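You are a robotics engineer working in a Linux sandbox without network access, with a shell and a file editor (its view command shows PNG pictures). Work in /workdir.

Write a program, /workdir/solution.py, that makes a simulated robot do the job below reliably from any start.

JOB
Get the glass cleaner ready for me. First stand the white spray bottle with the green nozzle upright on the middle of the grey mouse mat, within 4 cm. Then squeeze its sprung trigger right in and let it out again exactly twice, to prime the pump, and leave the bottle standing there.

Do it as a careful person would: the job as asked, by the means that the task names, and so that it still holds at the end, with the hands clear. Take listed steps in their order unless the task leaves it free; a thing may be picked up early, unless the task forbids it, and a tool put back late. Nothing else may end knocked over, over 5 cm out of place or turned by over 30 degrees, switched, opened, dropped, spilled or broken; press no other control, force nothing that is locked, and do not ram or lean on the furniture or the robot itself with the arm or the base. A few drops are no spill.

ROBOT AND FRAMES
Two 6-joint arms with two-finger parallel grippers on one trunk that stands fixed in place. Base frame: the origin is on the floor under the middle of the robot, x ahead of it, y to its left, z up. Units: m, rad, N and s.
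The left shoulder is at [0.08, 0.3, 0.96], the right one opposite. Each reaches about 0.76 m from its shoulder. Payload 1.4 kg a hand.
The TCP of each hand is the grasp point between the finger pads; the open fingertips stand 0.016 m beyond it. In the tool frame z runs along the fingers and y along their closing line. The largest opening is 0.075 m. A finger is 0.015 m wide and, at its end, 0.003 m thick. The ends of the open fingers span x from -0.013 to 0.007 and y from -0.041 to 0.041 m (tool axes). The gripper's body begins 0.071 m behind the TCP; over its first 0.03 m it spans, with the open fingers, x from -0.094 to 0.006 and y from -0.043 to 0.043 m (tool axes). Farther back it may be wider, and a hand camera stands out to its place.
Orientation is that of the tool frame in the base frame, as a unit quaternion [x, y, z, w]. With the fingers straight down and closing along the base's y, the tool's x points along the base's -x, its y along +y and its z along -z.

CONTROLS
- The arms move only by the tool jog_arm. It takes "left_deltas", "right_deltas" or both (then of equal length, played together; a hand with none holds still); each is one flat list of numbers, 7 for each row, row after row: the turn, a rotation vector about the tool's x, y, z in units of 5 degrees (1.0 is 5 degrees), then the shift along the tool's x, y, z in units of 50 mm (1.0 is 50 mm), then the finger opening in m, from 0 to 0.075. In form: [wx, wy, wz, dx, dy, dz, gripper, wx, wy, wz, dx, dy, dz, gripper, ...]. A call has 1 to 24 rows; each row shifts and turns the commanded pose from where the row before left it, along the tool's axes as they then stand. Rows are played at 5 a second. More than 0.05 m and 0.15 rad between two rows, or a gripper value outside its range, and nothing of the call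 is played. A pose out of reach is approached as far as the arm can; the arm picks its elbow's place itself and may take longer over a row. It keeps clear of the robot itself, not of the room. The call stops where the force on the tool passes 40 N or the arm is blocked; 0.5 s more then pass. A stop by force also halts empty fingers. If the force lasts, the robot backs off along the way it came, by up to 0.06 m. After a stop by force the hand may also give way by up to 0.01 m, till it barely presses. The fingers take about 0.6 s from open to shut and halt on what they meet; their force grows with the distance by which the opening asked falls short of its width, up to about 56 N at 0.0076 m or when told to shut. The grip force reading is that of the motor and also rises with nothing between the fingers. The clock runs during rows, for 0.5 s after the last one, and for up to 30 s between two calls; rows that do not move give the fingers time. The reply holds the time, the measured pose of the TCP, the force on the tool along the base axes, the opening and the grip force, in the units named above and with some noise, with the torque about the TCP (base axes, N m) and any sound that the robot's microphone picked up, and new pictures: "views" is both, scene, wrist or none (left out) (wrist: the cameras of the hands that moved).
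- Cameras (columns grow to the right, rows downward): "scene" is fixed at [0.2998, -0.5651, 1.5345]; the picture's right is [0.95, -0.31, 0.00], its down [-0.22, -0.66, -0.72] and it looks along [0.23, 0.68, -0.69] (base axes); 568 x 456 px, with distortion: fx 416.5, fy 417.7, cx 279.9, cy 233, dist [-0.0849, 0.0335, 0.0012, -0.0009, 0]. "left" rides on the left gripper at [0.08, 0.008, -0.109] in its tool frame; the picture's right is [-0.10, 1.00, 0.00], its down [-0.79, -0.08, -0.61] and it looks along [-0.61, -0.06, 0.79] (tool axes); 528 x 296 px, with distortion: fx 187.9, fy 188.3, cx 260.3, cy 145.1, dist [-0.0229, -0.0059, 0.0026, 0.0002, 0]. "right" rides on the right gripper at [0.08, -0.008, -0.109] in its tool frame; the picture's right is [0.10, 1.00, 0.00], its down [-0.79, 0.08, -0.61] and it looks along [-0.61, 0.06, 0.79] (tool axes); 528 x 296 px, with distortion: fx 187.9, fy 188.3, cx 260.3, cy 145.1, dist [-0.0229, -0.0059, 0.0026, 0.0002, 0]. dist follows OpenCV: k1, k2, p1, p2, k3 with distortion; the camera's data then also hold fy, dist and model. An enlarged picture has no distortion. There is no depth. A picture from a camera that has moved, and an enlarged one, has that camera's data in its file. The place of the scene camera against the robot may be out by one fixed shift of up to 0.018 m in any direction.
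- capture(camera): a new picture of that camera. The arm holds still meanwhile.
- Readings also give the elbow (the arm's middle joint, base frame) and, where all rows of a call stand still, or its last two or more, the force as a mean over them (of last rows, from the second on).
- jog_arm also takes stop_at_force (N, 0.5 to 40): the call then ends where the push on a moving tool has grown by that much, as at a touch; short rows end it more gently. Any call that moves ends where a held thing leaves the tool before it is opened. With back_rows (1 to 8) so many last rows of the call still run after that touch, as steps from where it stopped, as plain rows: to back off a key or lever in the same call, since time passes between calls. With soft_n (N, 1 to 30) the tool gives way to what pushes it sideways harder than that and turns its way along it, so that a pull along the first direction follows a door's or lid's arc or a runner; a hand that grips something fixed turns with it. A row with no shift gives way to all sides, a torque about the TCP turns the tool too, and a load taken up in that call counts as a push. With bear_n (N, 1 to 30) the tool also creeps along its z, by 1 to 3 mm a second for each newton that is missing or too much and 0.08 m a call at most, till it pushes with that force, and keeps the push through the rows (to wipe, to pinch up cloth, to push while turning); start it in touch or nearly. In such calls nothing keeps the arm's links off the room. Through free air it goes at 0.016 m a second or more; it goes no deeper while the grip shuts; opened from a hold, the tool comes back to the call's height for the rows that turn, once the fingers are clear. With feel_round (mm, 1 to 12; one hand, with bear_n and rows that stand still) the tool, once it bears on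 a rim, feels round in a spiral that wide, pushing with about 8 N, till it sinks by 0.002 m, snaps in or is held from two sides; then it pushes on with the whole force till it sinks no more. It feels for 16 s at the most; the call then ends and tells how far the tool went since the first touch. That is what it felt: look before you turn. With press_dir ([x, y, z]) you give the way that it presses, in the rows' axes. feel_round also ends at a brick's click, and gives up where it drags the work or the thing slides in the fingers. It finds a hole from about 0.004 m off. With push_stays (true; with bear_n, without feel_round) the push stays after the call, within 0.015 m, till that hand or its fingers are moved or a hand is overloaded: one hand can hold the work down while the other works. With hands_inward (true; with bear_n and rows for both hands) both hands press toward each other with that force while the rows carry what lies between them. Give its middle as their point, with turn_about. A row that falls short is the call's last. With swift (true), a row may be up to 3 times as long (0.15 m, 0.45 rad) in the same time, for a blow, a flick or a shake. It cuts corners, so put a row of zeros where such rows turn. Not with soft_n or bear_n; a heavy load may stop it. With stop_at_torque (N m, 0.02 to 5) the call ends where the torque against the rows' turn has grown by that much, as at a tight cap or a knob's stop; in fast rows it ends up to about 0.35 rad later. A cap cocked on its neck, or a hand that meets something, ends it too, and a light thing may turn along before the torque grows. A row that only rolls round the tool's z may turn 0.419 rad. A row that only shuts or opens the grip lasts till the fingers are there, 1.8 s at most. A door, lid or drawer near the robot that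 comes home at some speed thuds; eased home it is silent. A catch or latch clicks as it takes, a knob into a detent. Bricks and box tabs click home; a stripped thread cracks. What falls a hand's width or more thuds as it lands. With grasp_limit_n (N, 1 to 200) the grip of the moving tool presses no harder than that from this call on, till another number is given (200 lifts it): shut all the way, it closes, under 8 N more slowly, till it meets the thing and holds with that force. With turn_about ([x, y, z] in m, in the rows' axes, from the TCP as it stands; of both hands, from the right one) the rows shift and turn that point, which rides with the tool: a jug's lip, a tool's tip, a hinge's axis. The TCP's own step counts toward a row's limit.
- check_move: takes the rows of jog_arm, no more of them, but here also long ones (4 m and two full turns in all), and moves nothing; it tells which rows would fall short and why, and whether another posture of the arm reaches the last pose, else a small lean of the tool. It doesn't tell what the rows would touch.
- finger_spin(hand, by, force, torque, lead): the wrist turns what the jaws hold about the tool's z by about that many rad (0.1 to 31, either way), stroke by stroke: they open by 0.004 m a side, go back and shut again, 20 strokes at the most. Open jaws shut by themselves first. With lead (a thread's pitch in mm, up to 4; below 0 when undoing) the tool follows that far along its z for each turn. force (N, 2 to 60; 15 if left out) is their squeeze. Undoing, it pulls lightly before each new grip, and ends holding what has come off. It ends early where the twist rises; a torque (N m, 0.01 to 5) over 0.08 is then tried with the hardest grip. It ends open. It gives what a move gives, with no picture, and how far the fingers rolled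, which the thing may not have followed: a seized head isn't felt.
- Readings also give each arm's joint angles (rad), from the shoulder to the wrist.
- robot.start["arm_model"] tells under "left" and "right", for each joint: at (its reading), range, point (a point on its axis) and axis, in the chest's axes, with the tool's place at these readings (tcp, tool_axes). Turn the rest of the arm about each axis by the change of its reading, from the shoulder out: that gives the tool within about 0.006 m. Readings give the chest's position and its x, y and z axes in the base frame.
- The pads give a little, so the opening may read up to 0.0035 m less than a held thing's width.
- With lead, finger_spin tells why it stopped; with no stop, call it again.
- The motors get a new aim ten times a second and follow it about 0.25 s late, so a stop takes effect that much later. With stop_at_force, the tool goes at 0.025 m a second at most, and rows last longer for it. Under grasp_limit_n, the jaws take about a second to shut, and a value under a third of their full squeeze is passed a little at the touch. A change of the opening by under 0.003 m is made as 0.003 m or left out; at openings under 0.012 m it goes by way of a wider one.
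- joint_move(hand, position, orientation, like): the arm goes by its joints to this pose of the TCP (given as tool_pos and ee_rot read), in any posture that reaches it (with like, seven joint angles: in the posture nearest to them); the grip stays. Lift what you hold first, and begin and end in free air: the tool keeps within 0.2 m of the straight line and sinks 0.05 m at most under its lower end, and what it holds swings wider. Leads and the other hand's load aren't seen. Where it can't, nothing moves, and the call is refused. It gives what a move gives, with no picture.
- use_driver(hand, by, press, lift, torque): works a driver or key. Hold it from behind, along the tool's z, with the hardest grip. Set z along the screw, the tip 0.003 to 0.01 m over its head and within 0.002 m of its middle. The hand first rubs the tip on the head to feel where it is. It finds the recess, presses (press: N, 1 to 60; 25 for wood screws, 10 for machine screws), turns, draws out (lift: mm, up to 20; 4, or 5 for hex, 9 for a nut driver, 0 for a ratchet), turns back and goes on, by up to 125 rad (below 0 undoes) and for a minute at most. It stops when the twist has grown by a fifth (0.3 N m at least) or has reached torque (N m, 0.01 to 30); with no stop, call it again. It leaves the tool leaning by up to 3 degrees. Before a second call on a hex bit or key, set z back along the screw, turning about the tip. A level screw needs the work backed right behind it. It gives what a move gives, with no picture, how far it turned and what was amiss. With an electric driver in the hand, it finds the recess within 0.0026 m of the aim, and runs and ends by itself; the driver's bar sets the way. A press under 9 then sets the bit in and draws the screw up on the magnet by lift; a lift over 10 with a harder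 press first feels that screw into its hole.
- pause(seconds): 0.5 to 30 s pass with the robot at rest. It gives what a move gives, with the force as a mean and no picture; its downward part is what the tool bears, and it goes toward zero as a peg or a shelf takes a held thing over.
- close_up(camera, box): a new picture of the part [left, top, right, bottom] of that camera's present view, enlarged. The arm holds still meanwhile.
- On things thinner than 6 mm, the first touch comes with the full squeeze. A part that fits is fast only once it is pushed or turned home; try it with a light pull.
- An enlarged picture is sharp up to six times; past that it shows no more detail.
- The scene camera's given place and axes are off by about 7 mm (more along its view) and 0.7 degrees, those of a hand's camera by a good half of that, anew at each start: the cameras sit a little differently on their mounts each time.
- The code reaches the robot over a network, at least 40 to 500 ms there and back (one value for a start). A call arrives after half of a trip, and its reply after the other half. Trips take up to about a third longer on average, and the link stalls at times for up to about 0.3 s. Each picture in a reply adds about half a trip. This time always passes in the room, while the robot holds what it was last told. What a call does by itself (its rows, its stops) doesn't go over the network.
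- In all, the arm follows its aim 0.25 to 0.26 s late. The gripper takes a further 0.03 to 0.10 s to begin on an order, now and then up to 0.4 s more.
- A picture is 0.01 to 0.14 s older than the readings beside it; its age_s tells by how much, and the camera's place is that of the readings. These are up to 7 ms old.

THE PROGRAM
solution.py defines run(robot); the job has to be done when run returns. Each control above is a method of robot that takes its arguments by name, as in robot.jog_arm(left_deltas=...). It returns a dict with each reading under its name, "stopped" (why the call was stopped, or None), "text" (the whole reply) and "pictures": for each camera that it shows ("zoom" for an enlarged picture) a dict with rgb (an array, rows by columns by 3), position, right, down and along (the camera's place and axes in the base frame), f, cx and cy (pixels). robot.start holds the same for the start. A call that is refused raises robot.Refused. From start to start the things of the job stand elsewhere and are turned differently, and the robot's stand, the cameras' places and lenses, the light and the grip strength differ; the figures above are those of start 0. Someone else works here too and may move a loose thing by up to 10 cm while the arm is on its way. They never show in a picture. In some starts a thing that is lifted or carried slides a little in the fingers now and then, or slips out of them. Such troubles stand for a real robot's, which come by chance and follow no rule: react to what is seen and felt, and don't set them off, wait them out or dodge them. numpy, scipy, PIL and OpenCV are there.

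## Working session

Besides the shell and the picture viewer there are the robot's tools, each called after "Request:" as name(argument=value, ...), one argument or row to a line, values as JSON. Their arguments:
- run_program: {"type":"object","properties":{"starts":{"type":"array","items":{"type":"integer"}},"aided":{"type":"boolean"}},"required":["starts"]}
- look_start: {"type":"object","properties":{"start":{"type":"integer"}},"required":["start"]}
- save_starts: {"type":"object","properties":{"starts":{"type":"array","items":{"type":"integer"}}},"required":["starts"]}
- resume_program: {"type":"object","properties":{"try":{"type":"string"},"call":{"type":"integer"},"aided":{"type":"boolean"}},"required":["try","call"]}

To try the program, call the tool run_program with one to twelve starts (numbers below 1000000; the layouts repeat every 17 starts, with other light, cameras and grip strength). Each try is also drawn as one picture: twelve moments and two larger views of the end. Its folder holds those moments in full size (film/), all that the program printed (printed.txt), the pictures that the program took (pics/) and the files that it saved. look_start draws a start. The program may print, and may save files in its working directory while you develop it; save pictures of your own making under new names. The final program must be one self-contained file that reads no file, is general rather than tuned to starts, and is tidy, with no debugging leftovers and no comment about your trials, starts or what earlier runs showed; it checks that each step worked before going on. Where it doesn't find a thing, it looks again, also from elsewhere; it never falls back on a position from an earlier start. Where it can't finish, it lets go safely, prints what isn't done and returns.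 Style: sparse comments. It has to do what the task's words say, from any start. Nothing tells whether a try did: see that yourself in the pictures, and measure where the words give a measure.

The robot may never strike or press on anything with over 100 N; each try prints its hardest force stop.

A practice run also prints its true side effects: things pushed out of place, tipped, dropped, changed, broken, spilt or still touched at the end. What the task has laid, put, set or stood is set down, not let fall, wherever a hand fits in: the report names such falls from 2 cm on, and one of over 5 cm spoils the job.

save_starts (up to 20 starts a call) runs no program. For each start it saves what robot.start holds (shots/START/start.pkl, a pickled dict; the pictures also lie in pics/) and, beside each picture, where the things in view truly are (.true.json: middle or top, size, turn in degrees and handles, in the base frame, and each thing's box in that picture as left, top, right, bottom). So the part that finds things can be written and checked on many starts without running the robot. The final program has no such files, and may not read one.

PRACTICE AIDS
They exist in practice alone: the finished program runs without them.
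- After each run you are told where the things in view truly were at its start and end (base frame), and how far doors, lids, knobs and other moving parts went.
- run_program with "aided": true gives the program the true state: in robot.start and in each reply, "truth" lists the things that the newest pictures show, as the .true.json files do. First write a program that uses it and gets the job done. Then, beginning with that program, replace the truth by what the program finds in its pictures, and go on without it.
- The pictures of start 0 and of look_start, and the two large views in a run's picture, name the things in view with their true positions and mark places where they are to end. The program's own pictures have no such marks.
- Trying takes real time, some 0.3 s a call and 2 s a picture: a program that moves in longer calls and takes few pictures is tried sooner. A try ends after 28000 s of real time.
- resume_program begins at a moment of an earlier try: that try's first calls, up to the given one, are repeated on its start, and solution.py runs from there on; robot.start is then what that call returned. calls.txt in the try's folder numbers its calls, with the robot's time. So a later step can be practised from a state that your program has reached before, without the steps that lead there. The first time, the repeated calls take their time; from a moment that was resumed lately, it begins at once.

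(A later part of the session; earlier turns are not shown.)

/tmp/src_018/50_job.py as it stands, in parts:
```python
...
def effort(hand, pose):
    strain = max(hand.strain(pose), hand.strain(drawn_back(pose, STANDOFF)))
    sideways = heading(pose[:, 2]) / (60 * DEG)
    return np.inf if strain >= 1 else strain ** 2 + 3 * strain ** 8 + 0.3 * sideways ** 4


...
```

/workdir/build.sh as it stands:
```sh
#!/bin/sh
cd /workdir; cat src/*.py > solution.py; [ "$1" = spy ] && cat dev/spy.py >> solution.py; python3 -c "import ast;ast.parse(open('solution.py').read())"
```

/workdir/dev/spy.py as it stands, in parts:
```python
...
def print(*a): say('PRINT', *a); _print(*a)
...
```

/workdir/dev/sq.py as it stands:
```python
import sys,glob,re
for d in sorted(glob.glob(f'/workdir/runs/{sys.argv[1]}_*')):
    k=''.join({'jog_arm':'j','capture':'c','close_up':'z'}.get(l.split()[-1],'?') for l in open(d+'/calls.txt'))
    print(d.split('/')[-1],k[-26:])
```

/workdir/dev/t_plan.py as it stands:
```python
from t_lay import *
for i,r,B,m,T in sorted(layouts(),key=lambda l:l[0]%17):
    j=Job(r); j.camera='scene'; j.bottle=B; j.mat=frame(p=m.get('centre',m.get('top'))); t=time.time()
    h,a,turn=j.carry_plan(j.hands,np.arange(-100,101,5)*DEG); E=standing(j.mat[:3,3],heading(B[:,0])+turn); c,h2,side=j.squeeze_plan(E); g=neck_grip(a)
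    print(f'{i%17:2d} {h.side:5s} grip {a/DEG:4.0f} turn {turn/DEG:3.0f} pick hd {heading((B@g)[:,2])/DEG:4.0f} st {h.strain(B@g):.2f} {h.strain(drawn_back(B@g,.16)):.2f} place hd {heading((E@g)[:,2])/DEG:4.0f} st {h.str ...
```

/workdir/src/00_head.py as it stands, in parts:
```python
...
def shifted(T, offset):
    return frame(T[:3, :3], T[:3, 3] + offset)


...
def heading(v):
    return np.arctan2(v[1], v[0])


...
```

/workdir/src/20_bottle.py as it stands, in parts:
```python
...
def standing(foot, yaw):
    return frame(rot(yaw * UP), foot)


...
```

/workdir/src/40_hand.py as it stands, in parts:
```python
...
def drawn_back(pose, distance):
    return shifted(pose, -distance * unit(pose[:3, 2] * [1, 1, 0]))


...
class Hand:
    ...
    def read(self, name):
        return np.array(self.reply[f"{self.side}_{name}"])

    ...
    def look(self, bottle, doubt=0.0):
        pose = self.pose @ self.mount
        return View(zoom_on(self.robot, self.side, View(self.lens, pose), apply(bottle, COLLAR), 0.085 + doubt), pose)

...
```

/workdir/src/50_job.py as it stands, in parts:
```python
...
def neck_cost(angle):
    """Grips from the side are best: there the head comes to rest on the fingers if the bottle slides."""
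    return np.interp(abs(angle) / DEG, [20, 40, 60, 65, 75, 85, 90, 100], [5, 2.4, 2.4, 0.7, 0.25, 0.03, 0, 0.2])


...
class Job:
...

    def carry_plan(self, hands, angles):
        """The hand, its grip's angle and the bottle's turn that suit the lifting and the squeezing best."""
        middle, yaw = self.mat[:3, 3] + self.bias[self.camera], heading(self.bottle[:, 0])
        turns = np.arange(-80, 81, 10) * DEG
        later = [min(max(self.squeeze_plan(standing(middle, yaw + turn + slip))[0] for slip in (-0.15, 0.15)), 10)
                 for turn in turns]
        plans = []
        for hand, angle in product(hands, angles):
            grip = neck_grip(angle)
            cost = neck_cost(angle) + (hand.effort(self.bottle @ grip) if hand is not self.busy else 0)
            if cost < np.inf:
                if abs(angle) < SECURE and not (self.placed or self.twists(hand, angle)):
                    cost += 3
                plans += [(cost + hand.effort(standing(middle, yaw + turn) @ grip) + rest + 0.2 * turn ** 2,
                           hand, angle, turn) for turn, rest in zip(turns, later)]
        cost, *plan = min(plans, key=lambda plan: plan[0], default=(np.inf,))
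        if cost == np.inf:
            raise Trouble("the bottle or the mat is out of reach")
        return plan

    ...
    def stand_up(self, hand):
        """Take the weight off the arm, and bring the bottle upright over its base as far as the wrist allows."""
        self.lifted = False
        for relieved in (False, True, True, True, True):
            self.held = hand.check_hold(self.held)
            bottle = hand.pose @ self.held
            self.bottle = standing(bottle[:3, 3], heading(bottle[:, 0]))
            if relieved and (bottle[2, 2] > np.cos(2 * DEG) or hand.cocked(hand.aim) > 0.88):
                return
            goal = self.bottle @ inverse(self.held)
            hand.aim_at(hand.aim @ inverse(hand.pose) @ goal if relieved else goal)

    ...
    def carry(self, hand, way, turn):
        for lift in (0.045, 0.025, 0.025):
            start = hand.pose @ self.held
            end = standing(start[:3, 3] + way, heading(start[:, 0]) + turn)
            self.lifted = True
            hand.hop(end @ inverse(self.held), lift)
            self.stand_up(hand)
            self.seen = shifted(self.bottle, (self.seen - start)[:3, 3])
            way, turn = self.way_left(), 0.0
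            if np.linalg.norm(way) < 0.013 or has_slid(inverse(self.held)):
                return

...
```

```bash
cd /workdir && python3 - <<'E'
p='src/50_job.py'; s=open(p).read()
def rep(a,b):
    global s
    assert s.count(a)==1,a
    s=s.replace(a,b)
rep('''            cost = neck_cost(angle) + (hand.effort(self.bottle @ grip) if hand is not self.busy else 0)
''','''            cost = neck_cost(angle) + (self.fetching_cost(hand, grip) if hand is not self.busy else 0)
''')
rep('''    def carry_plan(self, hands, angles):
''','''    def fetching_cost(self, hand, grip):
        """As a last resort, a bottle that seems a little too far is worth a closer look."""
        goal = self.bottle @ grip
        return min(hand.effort(goal), 20 + hand.effort(drawn_back(goal, 0.05)))

    def carry_plan(self, hands, angles):
''')
rep('''            bottle = hand.pose @ self.held
            self.bottle = standing(bottle[:3, 3], heading(bottle[:, 0]))
''','''            bottle, offset = hand.pose @ self.held, (self.seen - self.bottle)[:3, 3]
            self.bottle = standing(bottle[:3, 3], heading(bottle[:, 0]))
            self.seen = shifted(self.bottle, offset)
''')
rep('''            self.seen = shifted(self.bottle, (self.seen - start)[:3, 3])
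''','')
open(p,'w').write(s)
E
cd dev && python3 t_seq.py; python3 t_plan.py | cut -c1-60 | head -20; cat inj_view.py inj_move.py | head -60
```

```text
near False n 408 risky 2 fail 0 steps 1.2009803921568627
   14 ['R35', 't R50']
near True n 408 risky 0 fail 2 steps 2.247549019607843
   8 ['c X[0.557 0.214] -160']
   10 ['c X[0.571 0.248] -165']
   13 ['t c t c']
 0 left  grip   65 turn  20 pick hd    2 st 0.68 0.48 place 
 1 right grip   65 turn -30 pick hd   59 st 0.65 0.87 place 
 2 right grip   45 turn -30 pick hd   45 st 0.50 0.67 place 
 3 right grip  -40 turn  60 pick hd  -10 st 0.44 0.61 place 
 4 right grip   90 turn  20 pick hd   14 st 0.23 0.66 place 
 5 right grip   85 turn -20 pick hd   49 st 0.46 0.61 place 
 6 right grip  -80 turn   0 pick hd   14 st 0.45 0.39 place 
 7 right grip   75 turn -30 pick hd   50 st 0.56 0.74 place 
 8 right grip  -80 turn  60 pick hd  -12 st 0.48 0.66 place 
 9 right grip   95 turn  40 pick hd  -10 st 0.43 0.62 place 
10 right grip  -85 turn  50 pick hd   -8 st 0.46 0.64 place 
11 right grip   95 turn  30 pick hd    4 st 0.66 0.38 place 
12 right grip   75 turn -20 pick hd   48 st 0.48 0.65 place 
13 right grip   45 turn -40 pick hd   55 st 0.59 0.78 place 
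14 right grip  -40 turn  60 pick hd    9 st 0.78 0.27 place 
15 right grip  -70 turn  20 pick hd    5 st 0.75 0.36 place 
16 right grip   65 turn -20 pick hd   49 st 0.52 0.71 place 

_vp = Job.viewpoints
def _only_hands(self):
    for c, v in _vp(self):
        if c != 'scene': LOG[-1].update(pose=v.pose); yield c, v
Job.viewpoints = _only_hands
PARKING = PARKING[:1]

_sv = Job.survey; _n = [0]
def _moved(self):
    _sv(self); _n[0] += 1
    if _n[0] > 2: return
    a = (self.bottle[0, 3] * 1e5 + 2.0 * _n[0]) % 6.283; d = np.array([np.cos(a), np.sin(a), 0])
    if _n[0] == 1 and int(self.mat[0, 3] * 1e5) % 3 == 0:
        self.mat = shifted(self.mat, 0.1 * d); say('INJECT mat', d)
    elif _n[0] == 1:
        self.bottle = self.seen = shifted(self.bottle, 0.1 * d) @ frame(rot(0.4 * UP * np.sign(d[0]))); say('INJECT bottle', d)
Job.survey = _moved
```

```bash
cd /workdir && ./build.sh spy && cat dev/inj_move.py >> solution.py
```

```text
(no output)
```

Request:
run_program(
  starts=[14,20,68],
  aided=true,
)

```text
start 14: the program ran to its end; ended at 224 s after 77 calls; force stops 0; side effects: none; picture: runs/052_start14/film.png
truly, at the start (base frame, m): spray bottle middle [0.752, -0.033, 0.935], turned -131.0 degrees; mouse mat middle [0.519, 0.232, 0.802], turned 79.0 degrees; spray bottle trigger middle [0.776, -0.005, 1.025], turned to -0.0 degrees (shut 0.0, open 20.0); mobile phone middle [0.75, 0.158, 0.805], turned -115.0 degrees; yellow order book cover middle [0.651, 0.151, 0.63], turned to -0.0 degrees (shut 0.0, open 185.0); yellow order book middle [0.647, 0.15, 0.625], turned -6.0 degrees; dial middle [0.78, 0.39, 0.848], turned to 0.0 degrees (shut 0.0, open 355.0); timer middle [0.78, 0.39, 0.817], turned -100.0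 degrees
truly, at the end (base frame, m): spray bottle middle [0.515, 0.233, 0.938], turned -42.0 degrees; mouse mat middle [0.519, 0.232, 0.802], turned 79.0 degrees; spray bottle trigger middle [0.488, 0.257, 1.029], turned to -0.0 degrees (shut 0.0, open 20.0)
truly, parts that move: spray bottle trigger turns from 0 (shut) to 20 (open) degrees: -0 at the start, -0 to 20 on the way, -0 at the end; yellow order book cover turns from 0 (shut) to 185 (open) degrees: -0 at the start, -0 to -0 on the way, -0 at the end; dial turns from 0 (shut) to 355 (open) degrees: 0 at the start, 0 to 0 on the way, 0 at the end; red hardback notebook cover turns from 0 (shut) to 185 (open) degrees: -0 at the start, -0 to -0 on the way, -0 at the end; lilac notebook cover turns from 0 (shut) to 180 (open) degrees: 0 at the start, 0 to 0 on the way, 0 at the end; white notebook cover turns from 0 (shut) to 180 (open) degrees: 0 at the start, 0 to 0 on the way, 0 at the end; maroon notebook cover turns from 0 (shut) to 180 (open) degrees: 0 at the start, 0 to 0 on the way, 0 at the end; small brown notebook cover turns from 0 (shut) to 180 (open) degrees: -0 at the start, -0 to -0 on the way, -0 at the end
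Setback: the bottle or the mat is out of reach
Done: the bottle stands on the middle of the mat and its pump is primed.

start 20: the program ran to its end; ended at 212 s after 87 calls; force stops 0; side effects: none; picture: runs/052_start20/film.png
truly, at the start (base frame, m): spray bottle middle [0.692, -0.116, 0.935], turned -150.0 degrees; mouse mat middle [0.498, 0.096, 0.802], turned 105.0 degrees; spray bottle trigger middle [0.724, -0.097, 1.025], turned to -0.0 degrees (shut 0.0, open 20.0); dial middle [0.78, 0.34, 0.848], turned to 0.0 degrees (shut 0.0, open 355.0); timer middle [0.78, 0.34, 0.817], turned -100.0 degrees; mobile phone middle [0.75, 0.108, 0.805], turned -115.0 degrees; yellow order book cover middle [0.651, 0.101, 0.63], turned to -0.0 degrees (shut 0.0, open 185.0); yellow order book middle [0.647, 0.1, 0.625], turned -6.0 degrees
truly, at the end (base frame, m): spray bottle middle [0.492, 0.094, 0.938], turned -58.0 degrees; mouse mat middle [0.498, 0.096, 0.802], turned 105.0 degrees; spray bottle trigger middle [0.473, 0.125, 1.029], turned to -0.0 degrees (shut 0.0, open 20.0)
truly, parts that move: spray bottle trigger turns from 0 (shut) to 20 (open) degrees: -0 at the start, -0 to 20 on the way, -0 at the end; dial turns from 0 (shut) to 355 (open) degrees: 0 at the start, 0 to 0 on the way, 0 at the end; yellow order book cover turns from 0 (shut) to 185 (open) degrees: -0 at the start, -0 to -0 on the way, -0 at the end; red hardback notebook cover turns from 0 (shut) to 185 (open) degrees: -0 at the start, -0 to -0 on the way, -0 at the end; maroon notebook cover turns from 0 (shut) to 180 (open) degrees: 0 at the start, 0 to 0 on the way, 0 at the end; white notebook cover turns from 0 (shut) to 180 (open) degrees: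 0 at the start, 0 to 0 on the way, 0 at the end; red diary cover turns from 0 (shut) to 185 (open) degrees: -0 at the start, -0 to -0 on the way, -0 at the end; small brown notebook cover turns from 0 (shut) to 180 (open) degrees: -0 at the start, -0 to -0 on the way, -0 at the end
Setback: the bottle is not where it was seen
Done: the bottle stands on the middle of the mat and its pump is primed.

start 68: the program ran to its end; ended at 138 s after 57 calls; force stops 0; side effects: none; picture: runs/052_start68/film.png
truly, at the start (base frame, m): spray bottle middle [0.736, 0.059, 0.935], turned 117.0 degrees; mouse mat middle [0.511, 0.288, 0.802], turned -109.0 degrees; spray bottle trigger middle [0.753, 0.026, 1.025], turned to -0.0 degrees (shut 0.0, open 20.0); yellow order book cover middle [0.651, 0.251, 0.63], turned to -0.0 degrees (shut 0.0, open 185.0); mobile phone middle [0.75, 0.258, 0.805], turned -115.0 degrees; yellow order book middle [0.647, 0.25, 0.625], turned -6.0 degrees; dial middle [0.78, 0.49, 0.848], turned to 0.0 degrees (shut 0.0, open 355.0); timer middle [0.78, 0.49, 0.817], turned -100.0 degrees
truly, at the end (base frame, m): spray bottle middle [0.513, 0.279, 0.938], turned 136.0 degrees; mouse mat middle [0.511, 0.288, 0.802], turned -109.0 degrees; spray bottle trigger middle [0.539, 0.254, 1.029], turned to -0.0 degrees (shut 0.0, open 20.0)
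truly, parts that move: spray bottle trigger turns from 0 (shut) to 20 (open) degrees: -0 at the start, -0 to 20 on the way, -0 at the end; yellow order book cover turns from 0 (shut) to 185 (open) degrees: -0 at the start, -0 to -0 on the way, -0 at the end; dial turns from 0 (shut) to 355 (open) degrees: 0 at the start, 0 to 0 on the way, 0 at the end; black hardback notebook cover turns from 0 (shut) to 185 (open) degrees: -0 at the start, -0 to -0 on the way, -0 at the end; small brown notebook cover turns from 0 (shut) to 180 (open) degrees: -0 at the start, -0 to -0 on the way, -0 at the end; pink exercise book cover turns from 0 (shut) to 185 (open) degrees: -0 at the start, -0 to -0 on the way, -0 at the end; red diary cover turns from 0 (shut) to 185 (open) degrees: -0 at the start, -0 to -0 on the way, -0 at the end; white notebook cover turns from 0 (shut) to 180 (open) degrees: 0 at the start, 0 to 0 on the way, 0 at the end
Setback: the bottle or the mat is out of reach
Setback: the bottle is not where it was seen
Done: the bottle stands on the middle of the mat and its pump is primed.
```

```bash
cd /workdir && ./build.sh && cp solution.py dev/final_v6.py && grep -cE "pickle|truth|spy|INJECT|open\(" solution.py; tail -5 solution.py; python3 - <<'E'
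import ast,re
s=open('/workdir/solution.py').read(); t=ast.parse(s)
names=[n.name for n in ast.walk(t) if isinstance(n,(ast.FunctionDef,ast.ClassDef))]+[x.id for n in t.body if isinstance(n,ast.Assign) for y in n.targets for x in ast.walk(y) if isinstance(x,ast.Name)]
print('unused:',[n for n in names if len(re.findall(r'\b'+n+r'\b',s))<2])
E
```

```text
0
        except (Trouble, robot.Refused) as trouble:
            print(f"Setback: {trouble}")
            if job.vain_surveys == 3:
                break
    job.give_up()
unused: []
```

Request:
run_program(
  starts=[5124,5125,5126,5127,5128,5129,5130,5131,5132,5133,5134,5135],
)

```text
start 5124: the program ran to its end; ended at 113 s after 48 calls; force stops 0; side effects: none; picture: runs/053_start5124/film.png
truly, at the start (base frame, m): spray bottle middle [0.711, -0.118, 0.935], turned 155.0 degrees; mouse mat middle [0.496, 0.113, 0.802], turned 144.0 degrees; spray bottle trigger middle [0.745, -0.133, 1.025], turned to -0.0 degrees (shut 0.0, open 20.0); dial middle [0.78, 0.34, 0.848], turned to 0.0 degrees (shut 0.0, open 355.0); timer middle [0.78, 0.34, 0.817], turned -100.0 degrees; mobile phone middle [0.75, 0.108, 0.805], turned -115.0 degrees; yellow order book cover middle [0.651, 0.101, 0.63], turned to -0.0 degrees (shut 0.0, open 185.0); yellow order book middle [0.647, 0.1, 0.625], turned -6.0 degrees
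truly, at the end (base frame, m): spray bottle middle [0.503, 0.108, 0.938], turned 119.0 degrees; mouse mat middle [0.496, 0.113, 0.802], turned 144.0 degrees; spray bottle trigger middle [0.521, 0.076, 1.029], turned to -0.0 degrees (shut 0.0, open 20.0); keyboard middle [0.65, 0.665, 0.813], turned -88.0 degrees
truly, parts that move: spray bottle trigger turns from 0 (shut) to 20 (open) degrees: -0 at the start, -0 to 20 on the way, -0 at the end; dial turns from 0 (shut) to 355 (open) degrees: 0 at the start, 0 to 0 on the way, 0 at the end; yellow order book cover turns from 0 (shut) to 185 (open) degrees: -0 at the start, -0 to -0 on the way, -0 at the end; red hardback notebook cover turns from 0 (shut) to 185 (open) degrees: -0 at the start, -0 to -0 on the way, -0 at the end; lilac notebook cover turns from 0 (shut) to 180 (open) degrees: 0 at the start, 0 to 0 on the way, 0 at the end; white notebook cover turns from 0 (shut) to 180 (open) degrees: 0 at the start, 0 to 0 on the way, 0 at the end; red diary cover turns from 0 (shut) to 185 (open) degrees: -0 at the start, -0 to -0 on the way, -0 at the end; tablet cover turns from 0 (shut) to 180 (open) degrees: -0 at the start, -0 to -0 on the way, -0 at the end
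Done: the bottle stands on the middle of the mat and its pump is primed.

start 5125: the program ran to its end; ended at 122 s after 49 calls; force stops 0; side effects: none; picture: runs/053_start5125/film.png
truly, at the start (base frame, m): spray bottle middle [0.692, -0.104, 0.935], turned -112.0 degrees; mouse mat middle [0.519, 0.229, 0.802], turned -109.0 degrees; spray bottle trigger middle [0.706, -0.07, 1.025], turned to -0.0 degrees (shut 0.0, open 20.0); dial middle [0.78, 0.34, 0.848], turned to 0.0 degrees (shut 0.0, open 355.0); timer middle [0.78, 0.34, 0.817], turned -100.0 degrees; mobile phone middle [0.75, 0.108, 0.805], turned -115.0 degrees; yellow order book cover middle [0.651, 0.101, 0.63], turned to -0.0 degrees (shut 0.0, open 185.0); yellow order book middle [0.647, 0.1, 0.625], turned -6.0 degrees
truly, at the end (base frame, m): spray bottle middle [0.513, 0.211, 0.938], turned -46.0 degrees; mouse mat middle [0.519, 0.229, 0.802], turned -109.0 degrees; spray bottle trigger middle [0.488, 0.238, 1.029], turned to -0.0 degrees (shut 0.0, open 20.0); keyboard middle [0.65, 0.665, 0.813], turned -88.0 degrees
truly, parts that move: spray bottle trigger turns from 0 (shut) to 20 (open) degrees: -0 at the start, -0 to 20 on the way, -0 at the end; dial turns from 0 (shut) to 355 (open) degrees: 0 at the start, 0 to 0 on the way, 0 at the end; yellow order book cover turns from 0 (shut) to 185 (open) degrees: -0 at the start, -0 to -0 on the way, -0 at the end; red hardback notebook cover turns from 0 (shut) to 185 (open) degrees: -0 at the start, -0 to -0 on the way, -0 at the end; white notebook cover turns from 0 (shut) to 180 (open) degrees: 0 at the start, 0 to 0 on the way, 0 at the end; tablet cover turns from 0 (shut) to 180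 (open) degrees: -0 at the start, -0 to -0 on the way, -0 at the end; maroon notebook cover turns from 0 (shut) to 180 (open) degrees: 0 at the start, 0 to 0 on the way, 0 at the end; lilac notebook cover turns from 0 (shut) to 180 (open) degrees: 0 at the start, 0 to 0 on the way, 0 at the end
Done: the bottle stands on the middle of the mat and its pump is primed.

start 5126: the program ran to its end; ended at 122 s after 51 calls; force stops 0; side effects: none; picture: runs/053_start5126/film.png
truly, at the start (base frame, m): spray bottle middle [0.654, -0.14, 0.935], turned 75.0 degrees; mouse mat middle [0.54, 0.141, 0.802], turned -88.0 degrees; spray bottle trigger middle [0.645, -0.176, 1.025], turned to -0.0 degrees (shut 0.0, open 20.0); dial middle [0.78, 0.29, 0.848], turned to 0.0 degrees (shut 0.0, open 355.0); timer middle [0.78, 0.29, 0.817], turned -100.0 degrees; keyboard middle [0.65, 0.615, 0.813], turned -88.0 degrees; mobile phone middle [0.75, 0.058, 0.805], turned -115.0 degrees; yellow order book cover middle [0.651, 0.051, 0.63], turned to -0.0 degrees (shut 0.0, open 185.0); yellow order book middle [0.647, 0.05, 0.625], turned -6.0 degrees
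truly, at the end (base frame, m): spray bottle middle [0.543, 0.128, 0.938], turned 112.0 degrees; mouse mat middle [0.54, 0.141, 0.802], turned -88.0 degrees; spray bottle trigger middle [0.556, 0.094, 1.029], turned to -0.0 degrees (shut 0.0, open 20.0); computer mouse middle [0.43, 0.95, 0.819], turned -90.0 degrees; keyboard middle [0.65, 0.615, 0.813], turned -88.0 degrees
truly, parts that move: spray bottle trigger turns from 0 (shut) to 20 (open) degrees: -0 at the start, -0 to 20 on the way, -0 at the end; dial turns from 0 (shut) to 355 (open) degrees: 0 at the start, 0 to 0 on the way, 0 at the end; yellow order book cover turns from 0 (shut) to 185 (open) degrees: -0 at the start, -0 to -0 on the way, -0 at the end; red hardback notebook cover turns from 0 (shut) to 185 (open) degrees: -0 at the start, -0 to -0 on the way, -0 at the end; maroon notebook cover turns from 0 (shut) to 180 (open) degrees: 0 at the start, 0 to 0 on the way, 0 at the end; lilac notebook cover turns from 0 (shut) to 180 (open) degrees: 0 at the start, 0 to 0 on the way, 0 at the end; tablet cover turns from 0 (shut) to 180 (open) degrees: -0 at the start, -0 to -0 on the way, -0 at the end; white notebook cover turns from 0 (shut) to 180 (open) degrees: 0 at the start, 0 to 0 on the way, 0 at the end
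Done: the bottle stands on the middle of the mat and its pump is primed.

start 5127: the program ran to its end; ended at 146 s after 61 calls; force stops 0; side effects: none; picture: runs/053_start5127/film.png
truly, at the start (base frame, m): spray bottle middle [0.677, -0.077, 0.935], turned -103.0 degrees; mouse mat middle [0.554, 0.207, 0.802], turned 90.0 degrees; spray bottle trigger middle [0.685, -0.041, 1.025], turned to -0.0 degrees (shut 0.0, open 20.0); yellow order book cover middle [0.701, 0.151, 0.63], turned to -0.0 degrees (shut 0.0, open 185.0); yellow order book middle [0.697, 0.15, 0.625], turned -6.0 degrees; mobile phone middle [0.8, 0.158, 0.805], turned -115.0 degrees; dial middle [0.83, 0.39, 0.848], turned to 0.0 degrees (shut 0.0, open 355.0); timer middle [0.83, 0.39, 0.817], turned -100.0 degrees
truly, at the end (base frame, m): spray bottle middle [0.552, 0.201, 0.938], turned -63.0 degrees; mouse mat middle [0.554, 0.207, 0.802], turned 90.0 degrees; spray bottle trigger middle [0.535, 0.234, 1.029], turned to -0.0 degrees (shut 0.0, open 20.0)
truly, parts that move: spray bottle trigger turns from 0 (shut) to 20 (open) degrees: -0 at the start, -0 to 20 on the way, -0 at the end; yellow order book cover turns from 0 (shut) to 185 (open) degrees: -0 at the start, -0 to -0 on the way, -0 at the end; dial turns from 0 (shut) to 355 (open) degrees: 0 at the start, 0 to 0 on the way, 0 at the end; red hardback notebook cover turns from 0 (shut) to 185 (open) degrees: -0 at the start, -0 to -0 on the way, -0 at the end; maroon notebook cover turns from 0 (shut) to 180 (open) degrees: 0 at the start, 0 to 0 on the way, 0 at the end; white notebook cover turns from 0 (shut) to 180 (open) degrees: 0 at the start, 0 to 0 on the way, 0 at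 the end; red diary cover turns from 0 (shut) to 185 (open) degrees: -0 at the start, -0 to -0 on the way, -0 at the end; lilac notebook cover turns from 0 (shut) to 180 (open) degrees: 0 at the start, 0 to 0 on the way, 0 at the end
Done: the bottle stands on the middle of the mat and its pump is primed.

start 5128: the program ran to its end; ended at 257 s after 101 calls; force stops 0; side effects: none; picture: runs/053_start5128/film.png
truly, at the start (base frame, m): spray bottle middle [0.729, -0.046, 0.935], turned 89.0 degrees; mouse mat middle [0.58, 0.17, 0.802], turned -90.0 degrees; spray bottle trigger middle [0.728, -0.082, 1.025], turned to -0.0 degrees (shut 0.0, open 20.0); yellow order book cover middle [0.701, 0.151, 0.63], turned to -0.0 degrees (shut 0.0, open 185.0); yellow order book middle [0.697, 0.15, 0.625], turned -6.0 degrees; mobile phone middle [0.8, 0.158, 0.805], turned -115.0 degrees; dial middle [0.83, 0.39, 0.848], turned to 0.0 degrees (shut 0.0, open 355.0); timer middle [0.83, 0.39, 0.817], turned -100.0 degrees
truly, at the end (base frame, m): spray bottle middle [0.57, 0.156, 0.938], turned 127.0 degrees; mouse mat middle [0.58, 0.17, 0.802], turned -90.0 degrees; spray bottle trigger middle [0.592, 0.127, 1.029], turned to -0.0 degrees (shut 0.0, open 20.0)
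truly, parts that move: spray bottle trigger turns from 0 (shut) to 20 (open) degrees: -0 at the start, -0 to 20 on the way, -0 at the end; yellow order book cover turns from 0 (shut) to 185 (open) degrees: -0 at the start, -0 to -0 on the way, -0 at the end; dial turns from 0 (shut) to 355 (open) degrees: 0 at the start, 0 to 0 on the way, 0 at the end; red hardback notebook cover turns from 0 (shut) to 185 (open) degrees: -0 at the start, -0 to -0 on the way, -0 at the end; lilac notebook cover turns from 0 (shut) to 180 (open) degrees: 0 at the start, 0 to 0 on the way, 0 at the end; white notebook cover turns from 0 (shut) to 180 (open) degrees: 0 at the start, 0 to 0 on the way, 0 at the end; black hardback notebook cover turns from 0 (shut) to 185 (open) degrees: -0 at the start, -0 to -0 on the way, -0 at the end; maroon notebook cover turns from 0 (shut) to 180 (open) degrees: 0 at the start, 0 to 0 on the way, 0 at the end
Done: the bottle stands on the middle of the mat and its pump is primed.

start 5129: the program ran to its end; ended at 115 s after 48 calls; force stops 0; side effects: none; picture: runs/053_start5129/film.png
truly, at the start (base frame, m): spray bottle middle [0.694, -0.085, 0.935], turned 153.0 degrees; mouse mat middle [0.519, 0.141, 0.802], turned 97.0 degrees; spray bottle trigger middle [0.727, -0.102, 1.025], turned to -0.0 degrees (shut 0.0, open 20.0); dial middle [0.78, 0.34, 0.848], turned to 0.0 degrees (shut 0.0, open 355.0); timer middle [0.78, 0.34, 0.817], turned -100.0 degrees; mobile phone middle [0.75, 0.108, 0.805], turned -115.0 degrees; yellow order book cover middle [0.651, 0.101, 0.63], turned to -0.0 degrees (shut 0.0, open 185.0); yellow order book middle [0.647, 0.1, 0.625], turned -6.0 degrees
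truly, at the end (base frame, m): spray bottle middle [0.522, 0.135, 0.938], turned 131.0 degrees; mouse mat middle [0.519, 0.141, 0.802], turned 97.0 degrees; spray bottle trigger middle [0.546, 0.107, 1.029], turned to -0.0 degrees (shut 0.0, open 20.0); keyboard middle [0.65, 0.665, 0.813], turned -88.0 degrees
truly, parts that move: spray bottle trigger turns from 0 (shut) to 20 (open) degrees: -0 at the start, -0 to 20 on the way, -0 at the end; dial turns from 0 (shut) to 355 (open) degrees: 0 at the start, 0 to 0 on the way, 0 at the end; yellow order book cover turns from 0 (shut) to 185 (open) degrees: -0 at the start, -0 to -0 on the way, -0 at the end; red hardback notebook cover turns from 0 (shut) to 185 (open) degrees: -0 at the start, -0 to -0 on the way, -0 at the end; lilac notebook cover turns from 0 (shut) to 180 (open) degrees: 0 at the start, 0 to 0 on the way, 0 at the end; white notebook cover turns from 0 (shut) to 180 (open) degrees: 0 at the start, 0 to 0 on the way, 0 at the end; red diary cover turns from 0 (shut) to 185 (open) degrees: -0 at the start, -0 to -0 on the way, -0 at the end; pink exercise book cover turns from 0 (shut) to 185 (open) degrees: -0 at the start, -0 to -0 on the way, -0 at the end
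Done: the bottle stands on the middle of the mat and its pump is primed.

start 5130: the program ran to its end; ended at 179 s after 75 calls; force stops 0; side effects: none; picture: runs/053_start5130/film.png
truly, at the start (base frame, m): spray bottle middle [0.685, -0.082, 0.935], turned -170.0 degrees; mouse mat middle [0.491, 0.216, 0.802], turned 44.0 degrees; spray bottle trigger middle [0.722, -0.075, 1.025], turned to -0.0 degrees (shut 0.0, open 20.0); dial middle [0.78, 0.34, 0.848], turned to 0.0 degrees (shut 0.0, open 355.0); timer middle [0.78, 0.34, 0.817], turned -100.0 degrees; mobile phone middle [0.75, 0.108, 0.805], turned -115.0 degrees; yellow order book cover middle [0.651, 0.101, 0.63], turned to -0.0 degrees (shut 0.0, open 185.0); yellow order book middle [0.647, 0.1, 0.625], turned -6.0 degrees
truly, at the end (base frame, m): spray bottle middle [0.485, 0.195, 0.938], turned 132.0 degrees; mouse mat middle [0.491, 0.216, 0.802], turned 44.0 degrees; spray bottle trigger middle [0.509, 0.167, 1.029], turned to -0.0 degrees (shut 0.0, open 20.0); keyboard middle [0.65, 0.665, 0.813], turned -88.0 degrees
truly, parts that move: spray bottle trigger turns from 0 (shut) to 20 (open) degrees: -0 at the start, -0 to 20 on the way, -0 at the end; dial turns from 0 (shut) to 355 (open) degrees: 0 at the start, 0 to 0 on the way, 0 at the end; yellow order book cover turns from 0 (shut) to 185 (open) degrees: -0 at the start, -0 to -0 on the way, -0 at the end; red hardback notebook cover turns from 0 (shut) to 185 (open) degrees: -0 at the start, -0 to -0 on the way, -0 at the end; lilac notebook cover turns from 0 (shut) to 180 (open) degrees: 0 at the start, 0 to 0 on the way, 0 at the end; white notebook cover turns from 0 (shut) to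 180 (open) degrees: 0 at the start, 0 to 0 on the way, 0 at the end; red diary cover turns from 0 (shut) to 185 (open) degrees: -0 at the start, -0 to -0 on the way, -0 at the end; pink exercise book cover turns from 0 (shut) to 185 (open) degrees: -0 at the start, -0 to -0 on the way, -0 at the end
Done: the bottle stands on the middle of the mat and its pump is primed.

start 5131: the program ran to its end; ended at 181 s after 70 calls; force stops 0; side effects: none; picture: runs/053_start5131/film.png
truly, at the start (base frame, m): spray bottle middle [0.752, -0.033, 0.935], turned -131.0 degrees; mouse mat middle [0.519, 0.232, 0.802], turned 79.0 degrees; spray bottle trigger middle [0.776, -0.005, 1.025], turned to -0.0 degrees (shut 0.0, open 20.0); mobile phone middle [0.75, 0.158, 0.805], turned -115.0 degrees; dial middle [0.78, 0.39, 0.848], turned to 0.0 degrees (shut 0.0, open 355.0); yellow order book cover middle [0.651, 0.151, 0.63], turned to -0.0 degrees (shut 0.0, open 185.0); yellow order book middle [0.647, 0.15, 0.625], turned -6.0 degrees; timer middle [0.78, 0.39, 0.817], turned -100.0 degrees
truly, at the end (base frame, m): spray bottle middle [0.514, 0.231, 0.938], turned -53.0 degrees; mouse mat middle [0.519, 0.232, 0.802], turned 79.0 degrees; spray bottle trigger middle [0.492, 0.261, 1.029], turned to -0.0 degrees (shut 0.0, open 20.0)
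truly, parts that move: spray bottle trigger turns from 0 (shut) to 20 (open) degrees: -0 at the start, -0 to 20 on the way, -0 at the end; dial turns from 0 (shut) to 355 (open) degrees: 0 at the start, 0 to 0 on the way, 0 at the end; yellow order book cover turns from 0 (shut) to 185 (open) degrees: -0 at the start, -0 to -0 on the way, -0 at the end; red hardback notebook cover turns from 0 (shut) to 185 (open) degrees: -0 at the start, -0 to -0 on the way, -0 at the end; lilac notebook cover turns from 0 (shut) to 180 (open) degrees: 0 at the start, 0 to 0 on the way, 0 at the end; maroon notebook cover turns from 0 (shut) to 180 (open) degrees: 0 at the start, 0 to 0 on the way, 0 at the end; white notebook cover turns from 0 (shut) to 180 (open) degrees: 0 at the start, 0 to 0 on the way, 0 at the end; tablet cover turns from 0 (shut) to 180 (open) degrees: -0 at the start, -0 to -0 on the way, -0 at the end
Done: the bottle stands on the middle of the mat and its pump is primed.

start 5132: the program ran to its end; ended at 328 s after 127 calls; force stops 0; side effects: none; picture: runs/053_start5132/film.png
truly, at the start (base frame, m): spray bottle middle [0.742, -0.036, 0.935], turned -106.0 degrees; mouse mat middle [0.547, 0.118, 0.802], turned -98.0 degrees; spray bottle trigger middle [0.751, 0.0, 1.025], turned to -0.0 degrees (shut 0.0, open 20.0); yellow order book cover middle [0.701, 0.151, 0.63], turned to -0.0 degrees (shut 0.0, open 185.0); yellow order book middle [0.697, 0.15, 0.625], turned -6.0 degrees; mobile phone middle [0.8, 0.158, 0.805], turned -115.0 degrees; dial middle [0.83, 0.39, 0.848], turned to 0.0 degrees (shut 0.0, open 355.0); timer middle [0.83, 0.39, 0.817], turned -100.0 degrees
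truly, at the end (base frame, m): spray bottle middle [0.533, 0.116, 0.938], turned -52.0 degrees; mouse mat middle [0.547, 0.118, 0.802], turned -98.0 degrees; spray bottle trigger middle [0.511, 0.145, 1.029], turned to -0.0 degrees (shut 0.0, open 20.0)
truly, parts that move: spray bottle trigger turns from 0 (shut) to 20 (open) degrees: -0 at the start, -0 to 20 on the way, -0 at the end; yellow order book cover turns from 0 (shut) to 185 (open) degrees: -0 at the start, -0 to -0 on the way, -0 at the end; dial turns from 0 (shut) to 355 (open) degrees: 0 at the start, 0 to 0 on the way, 0 at the end; red hardback notebook cover turns from 0 (shut) to 185 (open) degrees: -0 at the start, -0 to -0 on the way, -0 at the end; lilac notebook cover turns from 0 (shut) to 180 (open) degrees: 0 at the start, 0 to 0 on the way, 0 at the end; white notebook cover turns from 0 (shut) to 180 (open) degrees: 0 at the start, 0 to 0 on the way, 0 at the end; maroon notebook cover turns from 0 (shut) to 180 (open) degrees: 0 at the start, 0 to 0 on the way, 0 at the end; tablet cover turns from 0 (shut) to 180 (open) degrees: -0 at the start, -0 to -0 on the way, -0 at the end
Done: the bottle stands on the middle of the mat and its pump is primed.

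start 5133: the program ran to its end; ended at 184 s after 73 calls; force stops 0; side effects: none; picture: runs/053_start5133/film.png
truly, at the start (base frame, m): spray bottle middle [0.691, -0.103, 0.935], turned 164.0 degrees; mouse mat middle [0.498, 0.167, 0.802], turned -120.0 degrees; spray bottle trigger middle [0.727, -0.113, 1.025], turned to -0.0 degrees (shut 0.0, open 20.0); dial middle [0.78, 0.34, 0.848], turned to 0.0 degrees (shut 0.0, open 355.0); timer middle [0.78, 0.34, 0.817], turned -100.0 degrees; mobile phone middle [0.75, 0.108, 0.805], turned -115.0 degrees; yellow order book cover middle [0.651, 0.101, 0.63], turned to -0.0 degrees (shut 0.0, open 185.0); yellow order book middle [0.647, 0.1, 0.625], turned -6.0 degrees
truly, at the end (base frame, m): spray bottle middle [0.488, 0.152, 0.938], turned 120.0 degrees; mouse mat middle [0.498, 0.167, 0.802], turned -120.0 degrees; spray bottle trigger middle [0.506, 0.12, 1.029], turned to -0.0 degrees (shut 0.0, open 20.0); keyboard middle [0.65, 0.665, 0.813], turned -88.0 degrees
truly, parts that move: spray bottle trigger turns from 0 (shut) to 20 (open) degrees: -0 at the start, -0 to 20 on the way, -0 at the end; dial turns from 0 (shut) to 355 (open) degrees: 0 at the start, 0 to 0 on the way, 0 at the end; yellow order book cover turns from 0 (shut) to 185 (open) degrees: -0 at the start, -0 to -0 on the way, -0 at the end; red hardback notebook cover turns from 0 (shut) to 185 (open) degrees: -0 at the start, -0 to -0 on the way, -0 at the end; lilac notebook cover turns from 0 (shut) to 180 (open) degrees: 0 at the start, 0 to 0 on the way, 0 at the end; white notebook cover turns from 0 (shut) to 180 (open) degrees: 0 at the start, 0 to 0 on the way, 0 at the end; red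 diary cover turns from 0 (shut) to 185 (open) degrees: -0 at the start, -0 to -0 on the way, -0 at the end; tablet cover turns from 0 (shut) to 180 (open) degrees: -0 at the start, -0 to -0 on the way, -0 at the end
Done: the bottle stands on the middle of the mat and its pump is primed.

start 5134: the program ran to its end; ended at 147 s after 60 calls; force stops 0; side effects: none; picture: runs/053_start5134/film.png
truly, at the start (base frame, m): spray bottle middle [0.736, 0.059, 0.935], turned 117.0 degrees; mouse mat middle [0.511, 0.288, 0.802], turned -109.0 degrees; spray bottle trigger middle [0.753, 0.026, 1.025], turned to -0.0 degrees (shut 0.0, open 20.0); yellow order book cover middle [0.651, 0.251, 0.63], turned to -0.0 degrees (shut 0.0, open 185.0); mobile phone middle [0.75, 0.258, 0.805], turned -115.0 degrees; yellow order book middle [0.647, 0.25, 0.625], turned -6.0 degrees; dial middle [0.78, 0.49, 0.848], turned to 0.0 degrees (shut 0.0, open 355.0); timer middle [0.78, 0.49, 0.817], turned -100.0 degrees
truly, at the end (base frame, m): spray bottle middle [0.513, 0.283, 0.938], turned 124.0 degrees; mouse mat middle [0.511, 0.288, 0.802], turned -109.0 degrees; spray bottle trigger middle [0.534, 0.253, 1.029], turned to -0.0 degrees (shut 0.0, open 20.0)
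truly, parts that move: spray bottle trigger turns from 0 (shut) to 20 (open) degrees: -0 at the start, -0 to 20 on the way, -0 at the end; yellow order book cover turns from 0 (shut) to 185 (open) degrees: -0 at the start, -0 to -0 on the way, -0 at the end; dial turns from 0 (shut) to 355 (open) degrees: 0 at the start, 0 to 0 on the way, 0 at the end; black hardback notebook cover turns from 0 (shut) to 185 (open) degrees: -0 at the start, -0 to -0 on the way, -0 at the end; small brown notebook cover turns from 0 (shut) to 180 (open) degrees: -0 at the start, -0 to -0 on the way, -0 at the end; pink exercise book cover turns from 0 (shut) to 185 (open) degrees: -0 at the start, -0 to -0 on the way, -0 at the end; red diary cover turns from 0 (shut) to 185 (open) degrees: -0 at the start, -0 to -0 on the way, -0 at the end; white notebook cover turns from 0 (shut) to 180 (open) degrees: 0 at the start, 0 to 0 on the way, 0 at the end
Setback: the bottle is out of this hand's reach
Setback: the wrist cannot carry the bottle in this grip
Done: the bottle stands on the middle of the mat and its pump is primed.

start 5135: the program ran to its end; ended at 302 s after 113 calls; force stops 0; side effects: none; picture: runs/053_start5135/film.png
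truly, at the start (base frame, m): spray bottle middle [0.654, -0.092, 0.935], turned 174.0 degrees; mouse mat middle [0.502, 0.199, 0.802], turned 88.0 degrees; spray bottle trigger middle [0.691, -0.096, 1.025], turned to -0.0 degrees (shut 0.0, open 20.0); dial middle [0.78, 0.34, 0.848], turned to 0.0 degrees (shut 0.0, open 355.0); timer middle [0.78, 0.34, 0.817], turned -100.0 degrees; mobile phone middle [0.75, 0.108, 0.805], turned -115.0 degrees; yellow order book cover middle [0.651, 0.101, 0.63], turned to -0.0 degrees (shut 0.0, open 185.0); yellow order book middle [0.647, 0.1, 0.625], turned -6.0 degrees
truly, at the end (base frame, m): spray bottle middle [0.503, 0.19, 0.938], turned 121.0 degrees; mouse mat middle [0.502, 0.199, 0.802], turned 88.0 degrees; spray bottle trigger middle [0.522, 0.159, 1.029], turned to -0.0 degrees (shut 0.0, open 20.0)
truly, parts that move: spray bottle trigger turns from 0 (shut) to 20 (open) degrees: -0 at the start, -0 to 20 on the way, -0 at the end; dial turns from 0 (shut) to 355 (open) degrees: 0 at the start, 0 to 0 on the way, 0 at the end; yellow order book cover turns from 0 (shut) to 185 (open) degrees: -0 at the start, -0 to -0 on the way, -0 at the end; red hardback notebook cover turns from 0 (shut) to 185 (open) degrees: -0 at the start, -0 to -0 on the way, -0 at the end; lilac notebook cover turns from 0 (shut) to 180 (open) degrees: 0 at the start, 0 to 0 on the way, 0 at the end; white notebook cover turns from 0 (shut) to 180 (open) degrees: 0 at the start, 0 to 0 on the way, 0 at the end; tablet cover turns from 0 (shut) to 180 (open) degrees: -0 at the start, -0 to -0 on the way, -0 at the end; computer power button slides from 0 (shut) to 2 (open) mm: -0 at the start, -0 to -0 on the way, -0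 at the end
Done: the bottle stands on the middle of the mat and its pump is primed.
```

```bash
cd /workdir && python3 dev/sq.py 053; cmp solution.py dev/final_v6.py && cmp solution.py runs/053_start5135/solution.py && echo same
```

```text
053_start5124 jjjcjjzjzjzjzcjjjzjjjzjjjc
053_start5125 jjjcjjzjzjzjzcjjjzjjjzjjjc
053_start5126 jcjjzjzjzjzjzcjjjzjjjzjjjc
053_start5127 jzjzjzjzcjjjzjzjzjjjzjjjjc
053_start5128 jcjjzjzjzjzjzcjjjzjjjzjjjc
053_start5129 jjjcjjzjzjzjzcjjjzjjjzjjjc
053_start5130 jjjcjjzjzjzjzcjjjzjjjzjjjc
053_start5131 jjjcjjzjzjzjzcjjjzjjjzjjjc
053_start5132 jjzjzjzjzcjjjzjzjzjjjzjjjc
053_start5133 jjjcjjzjzjzjzcjjjzjjjzjjjc
053_start5134 jjcjjzjzjzjzcjjjzjjjzjjjjc
053_start5135 jjjcjjzjzjzjzcjjjzjjjzjjjc
same
```

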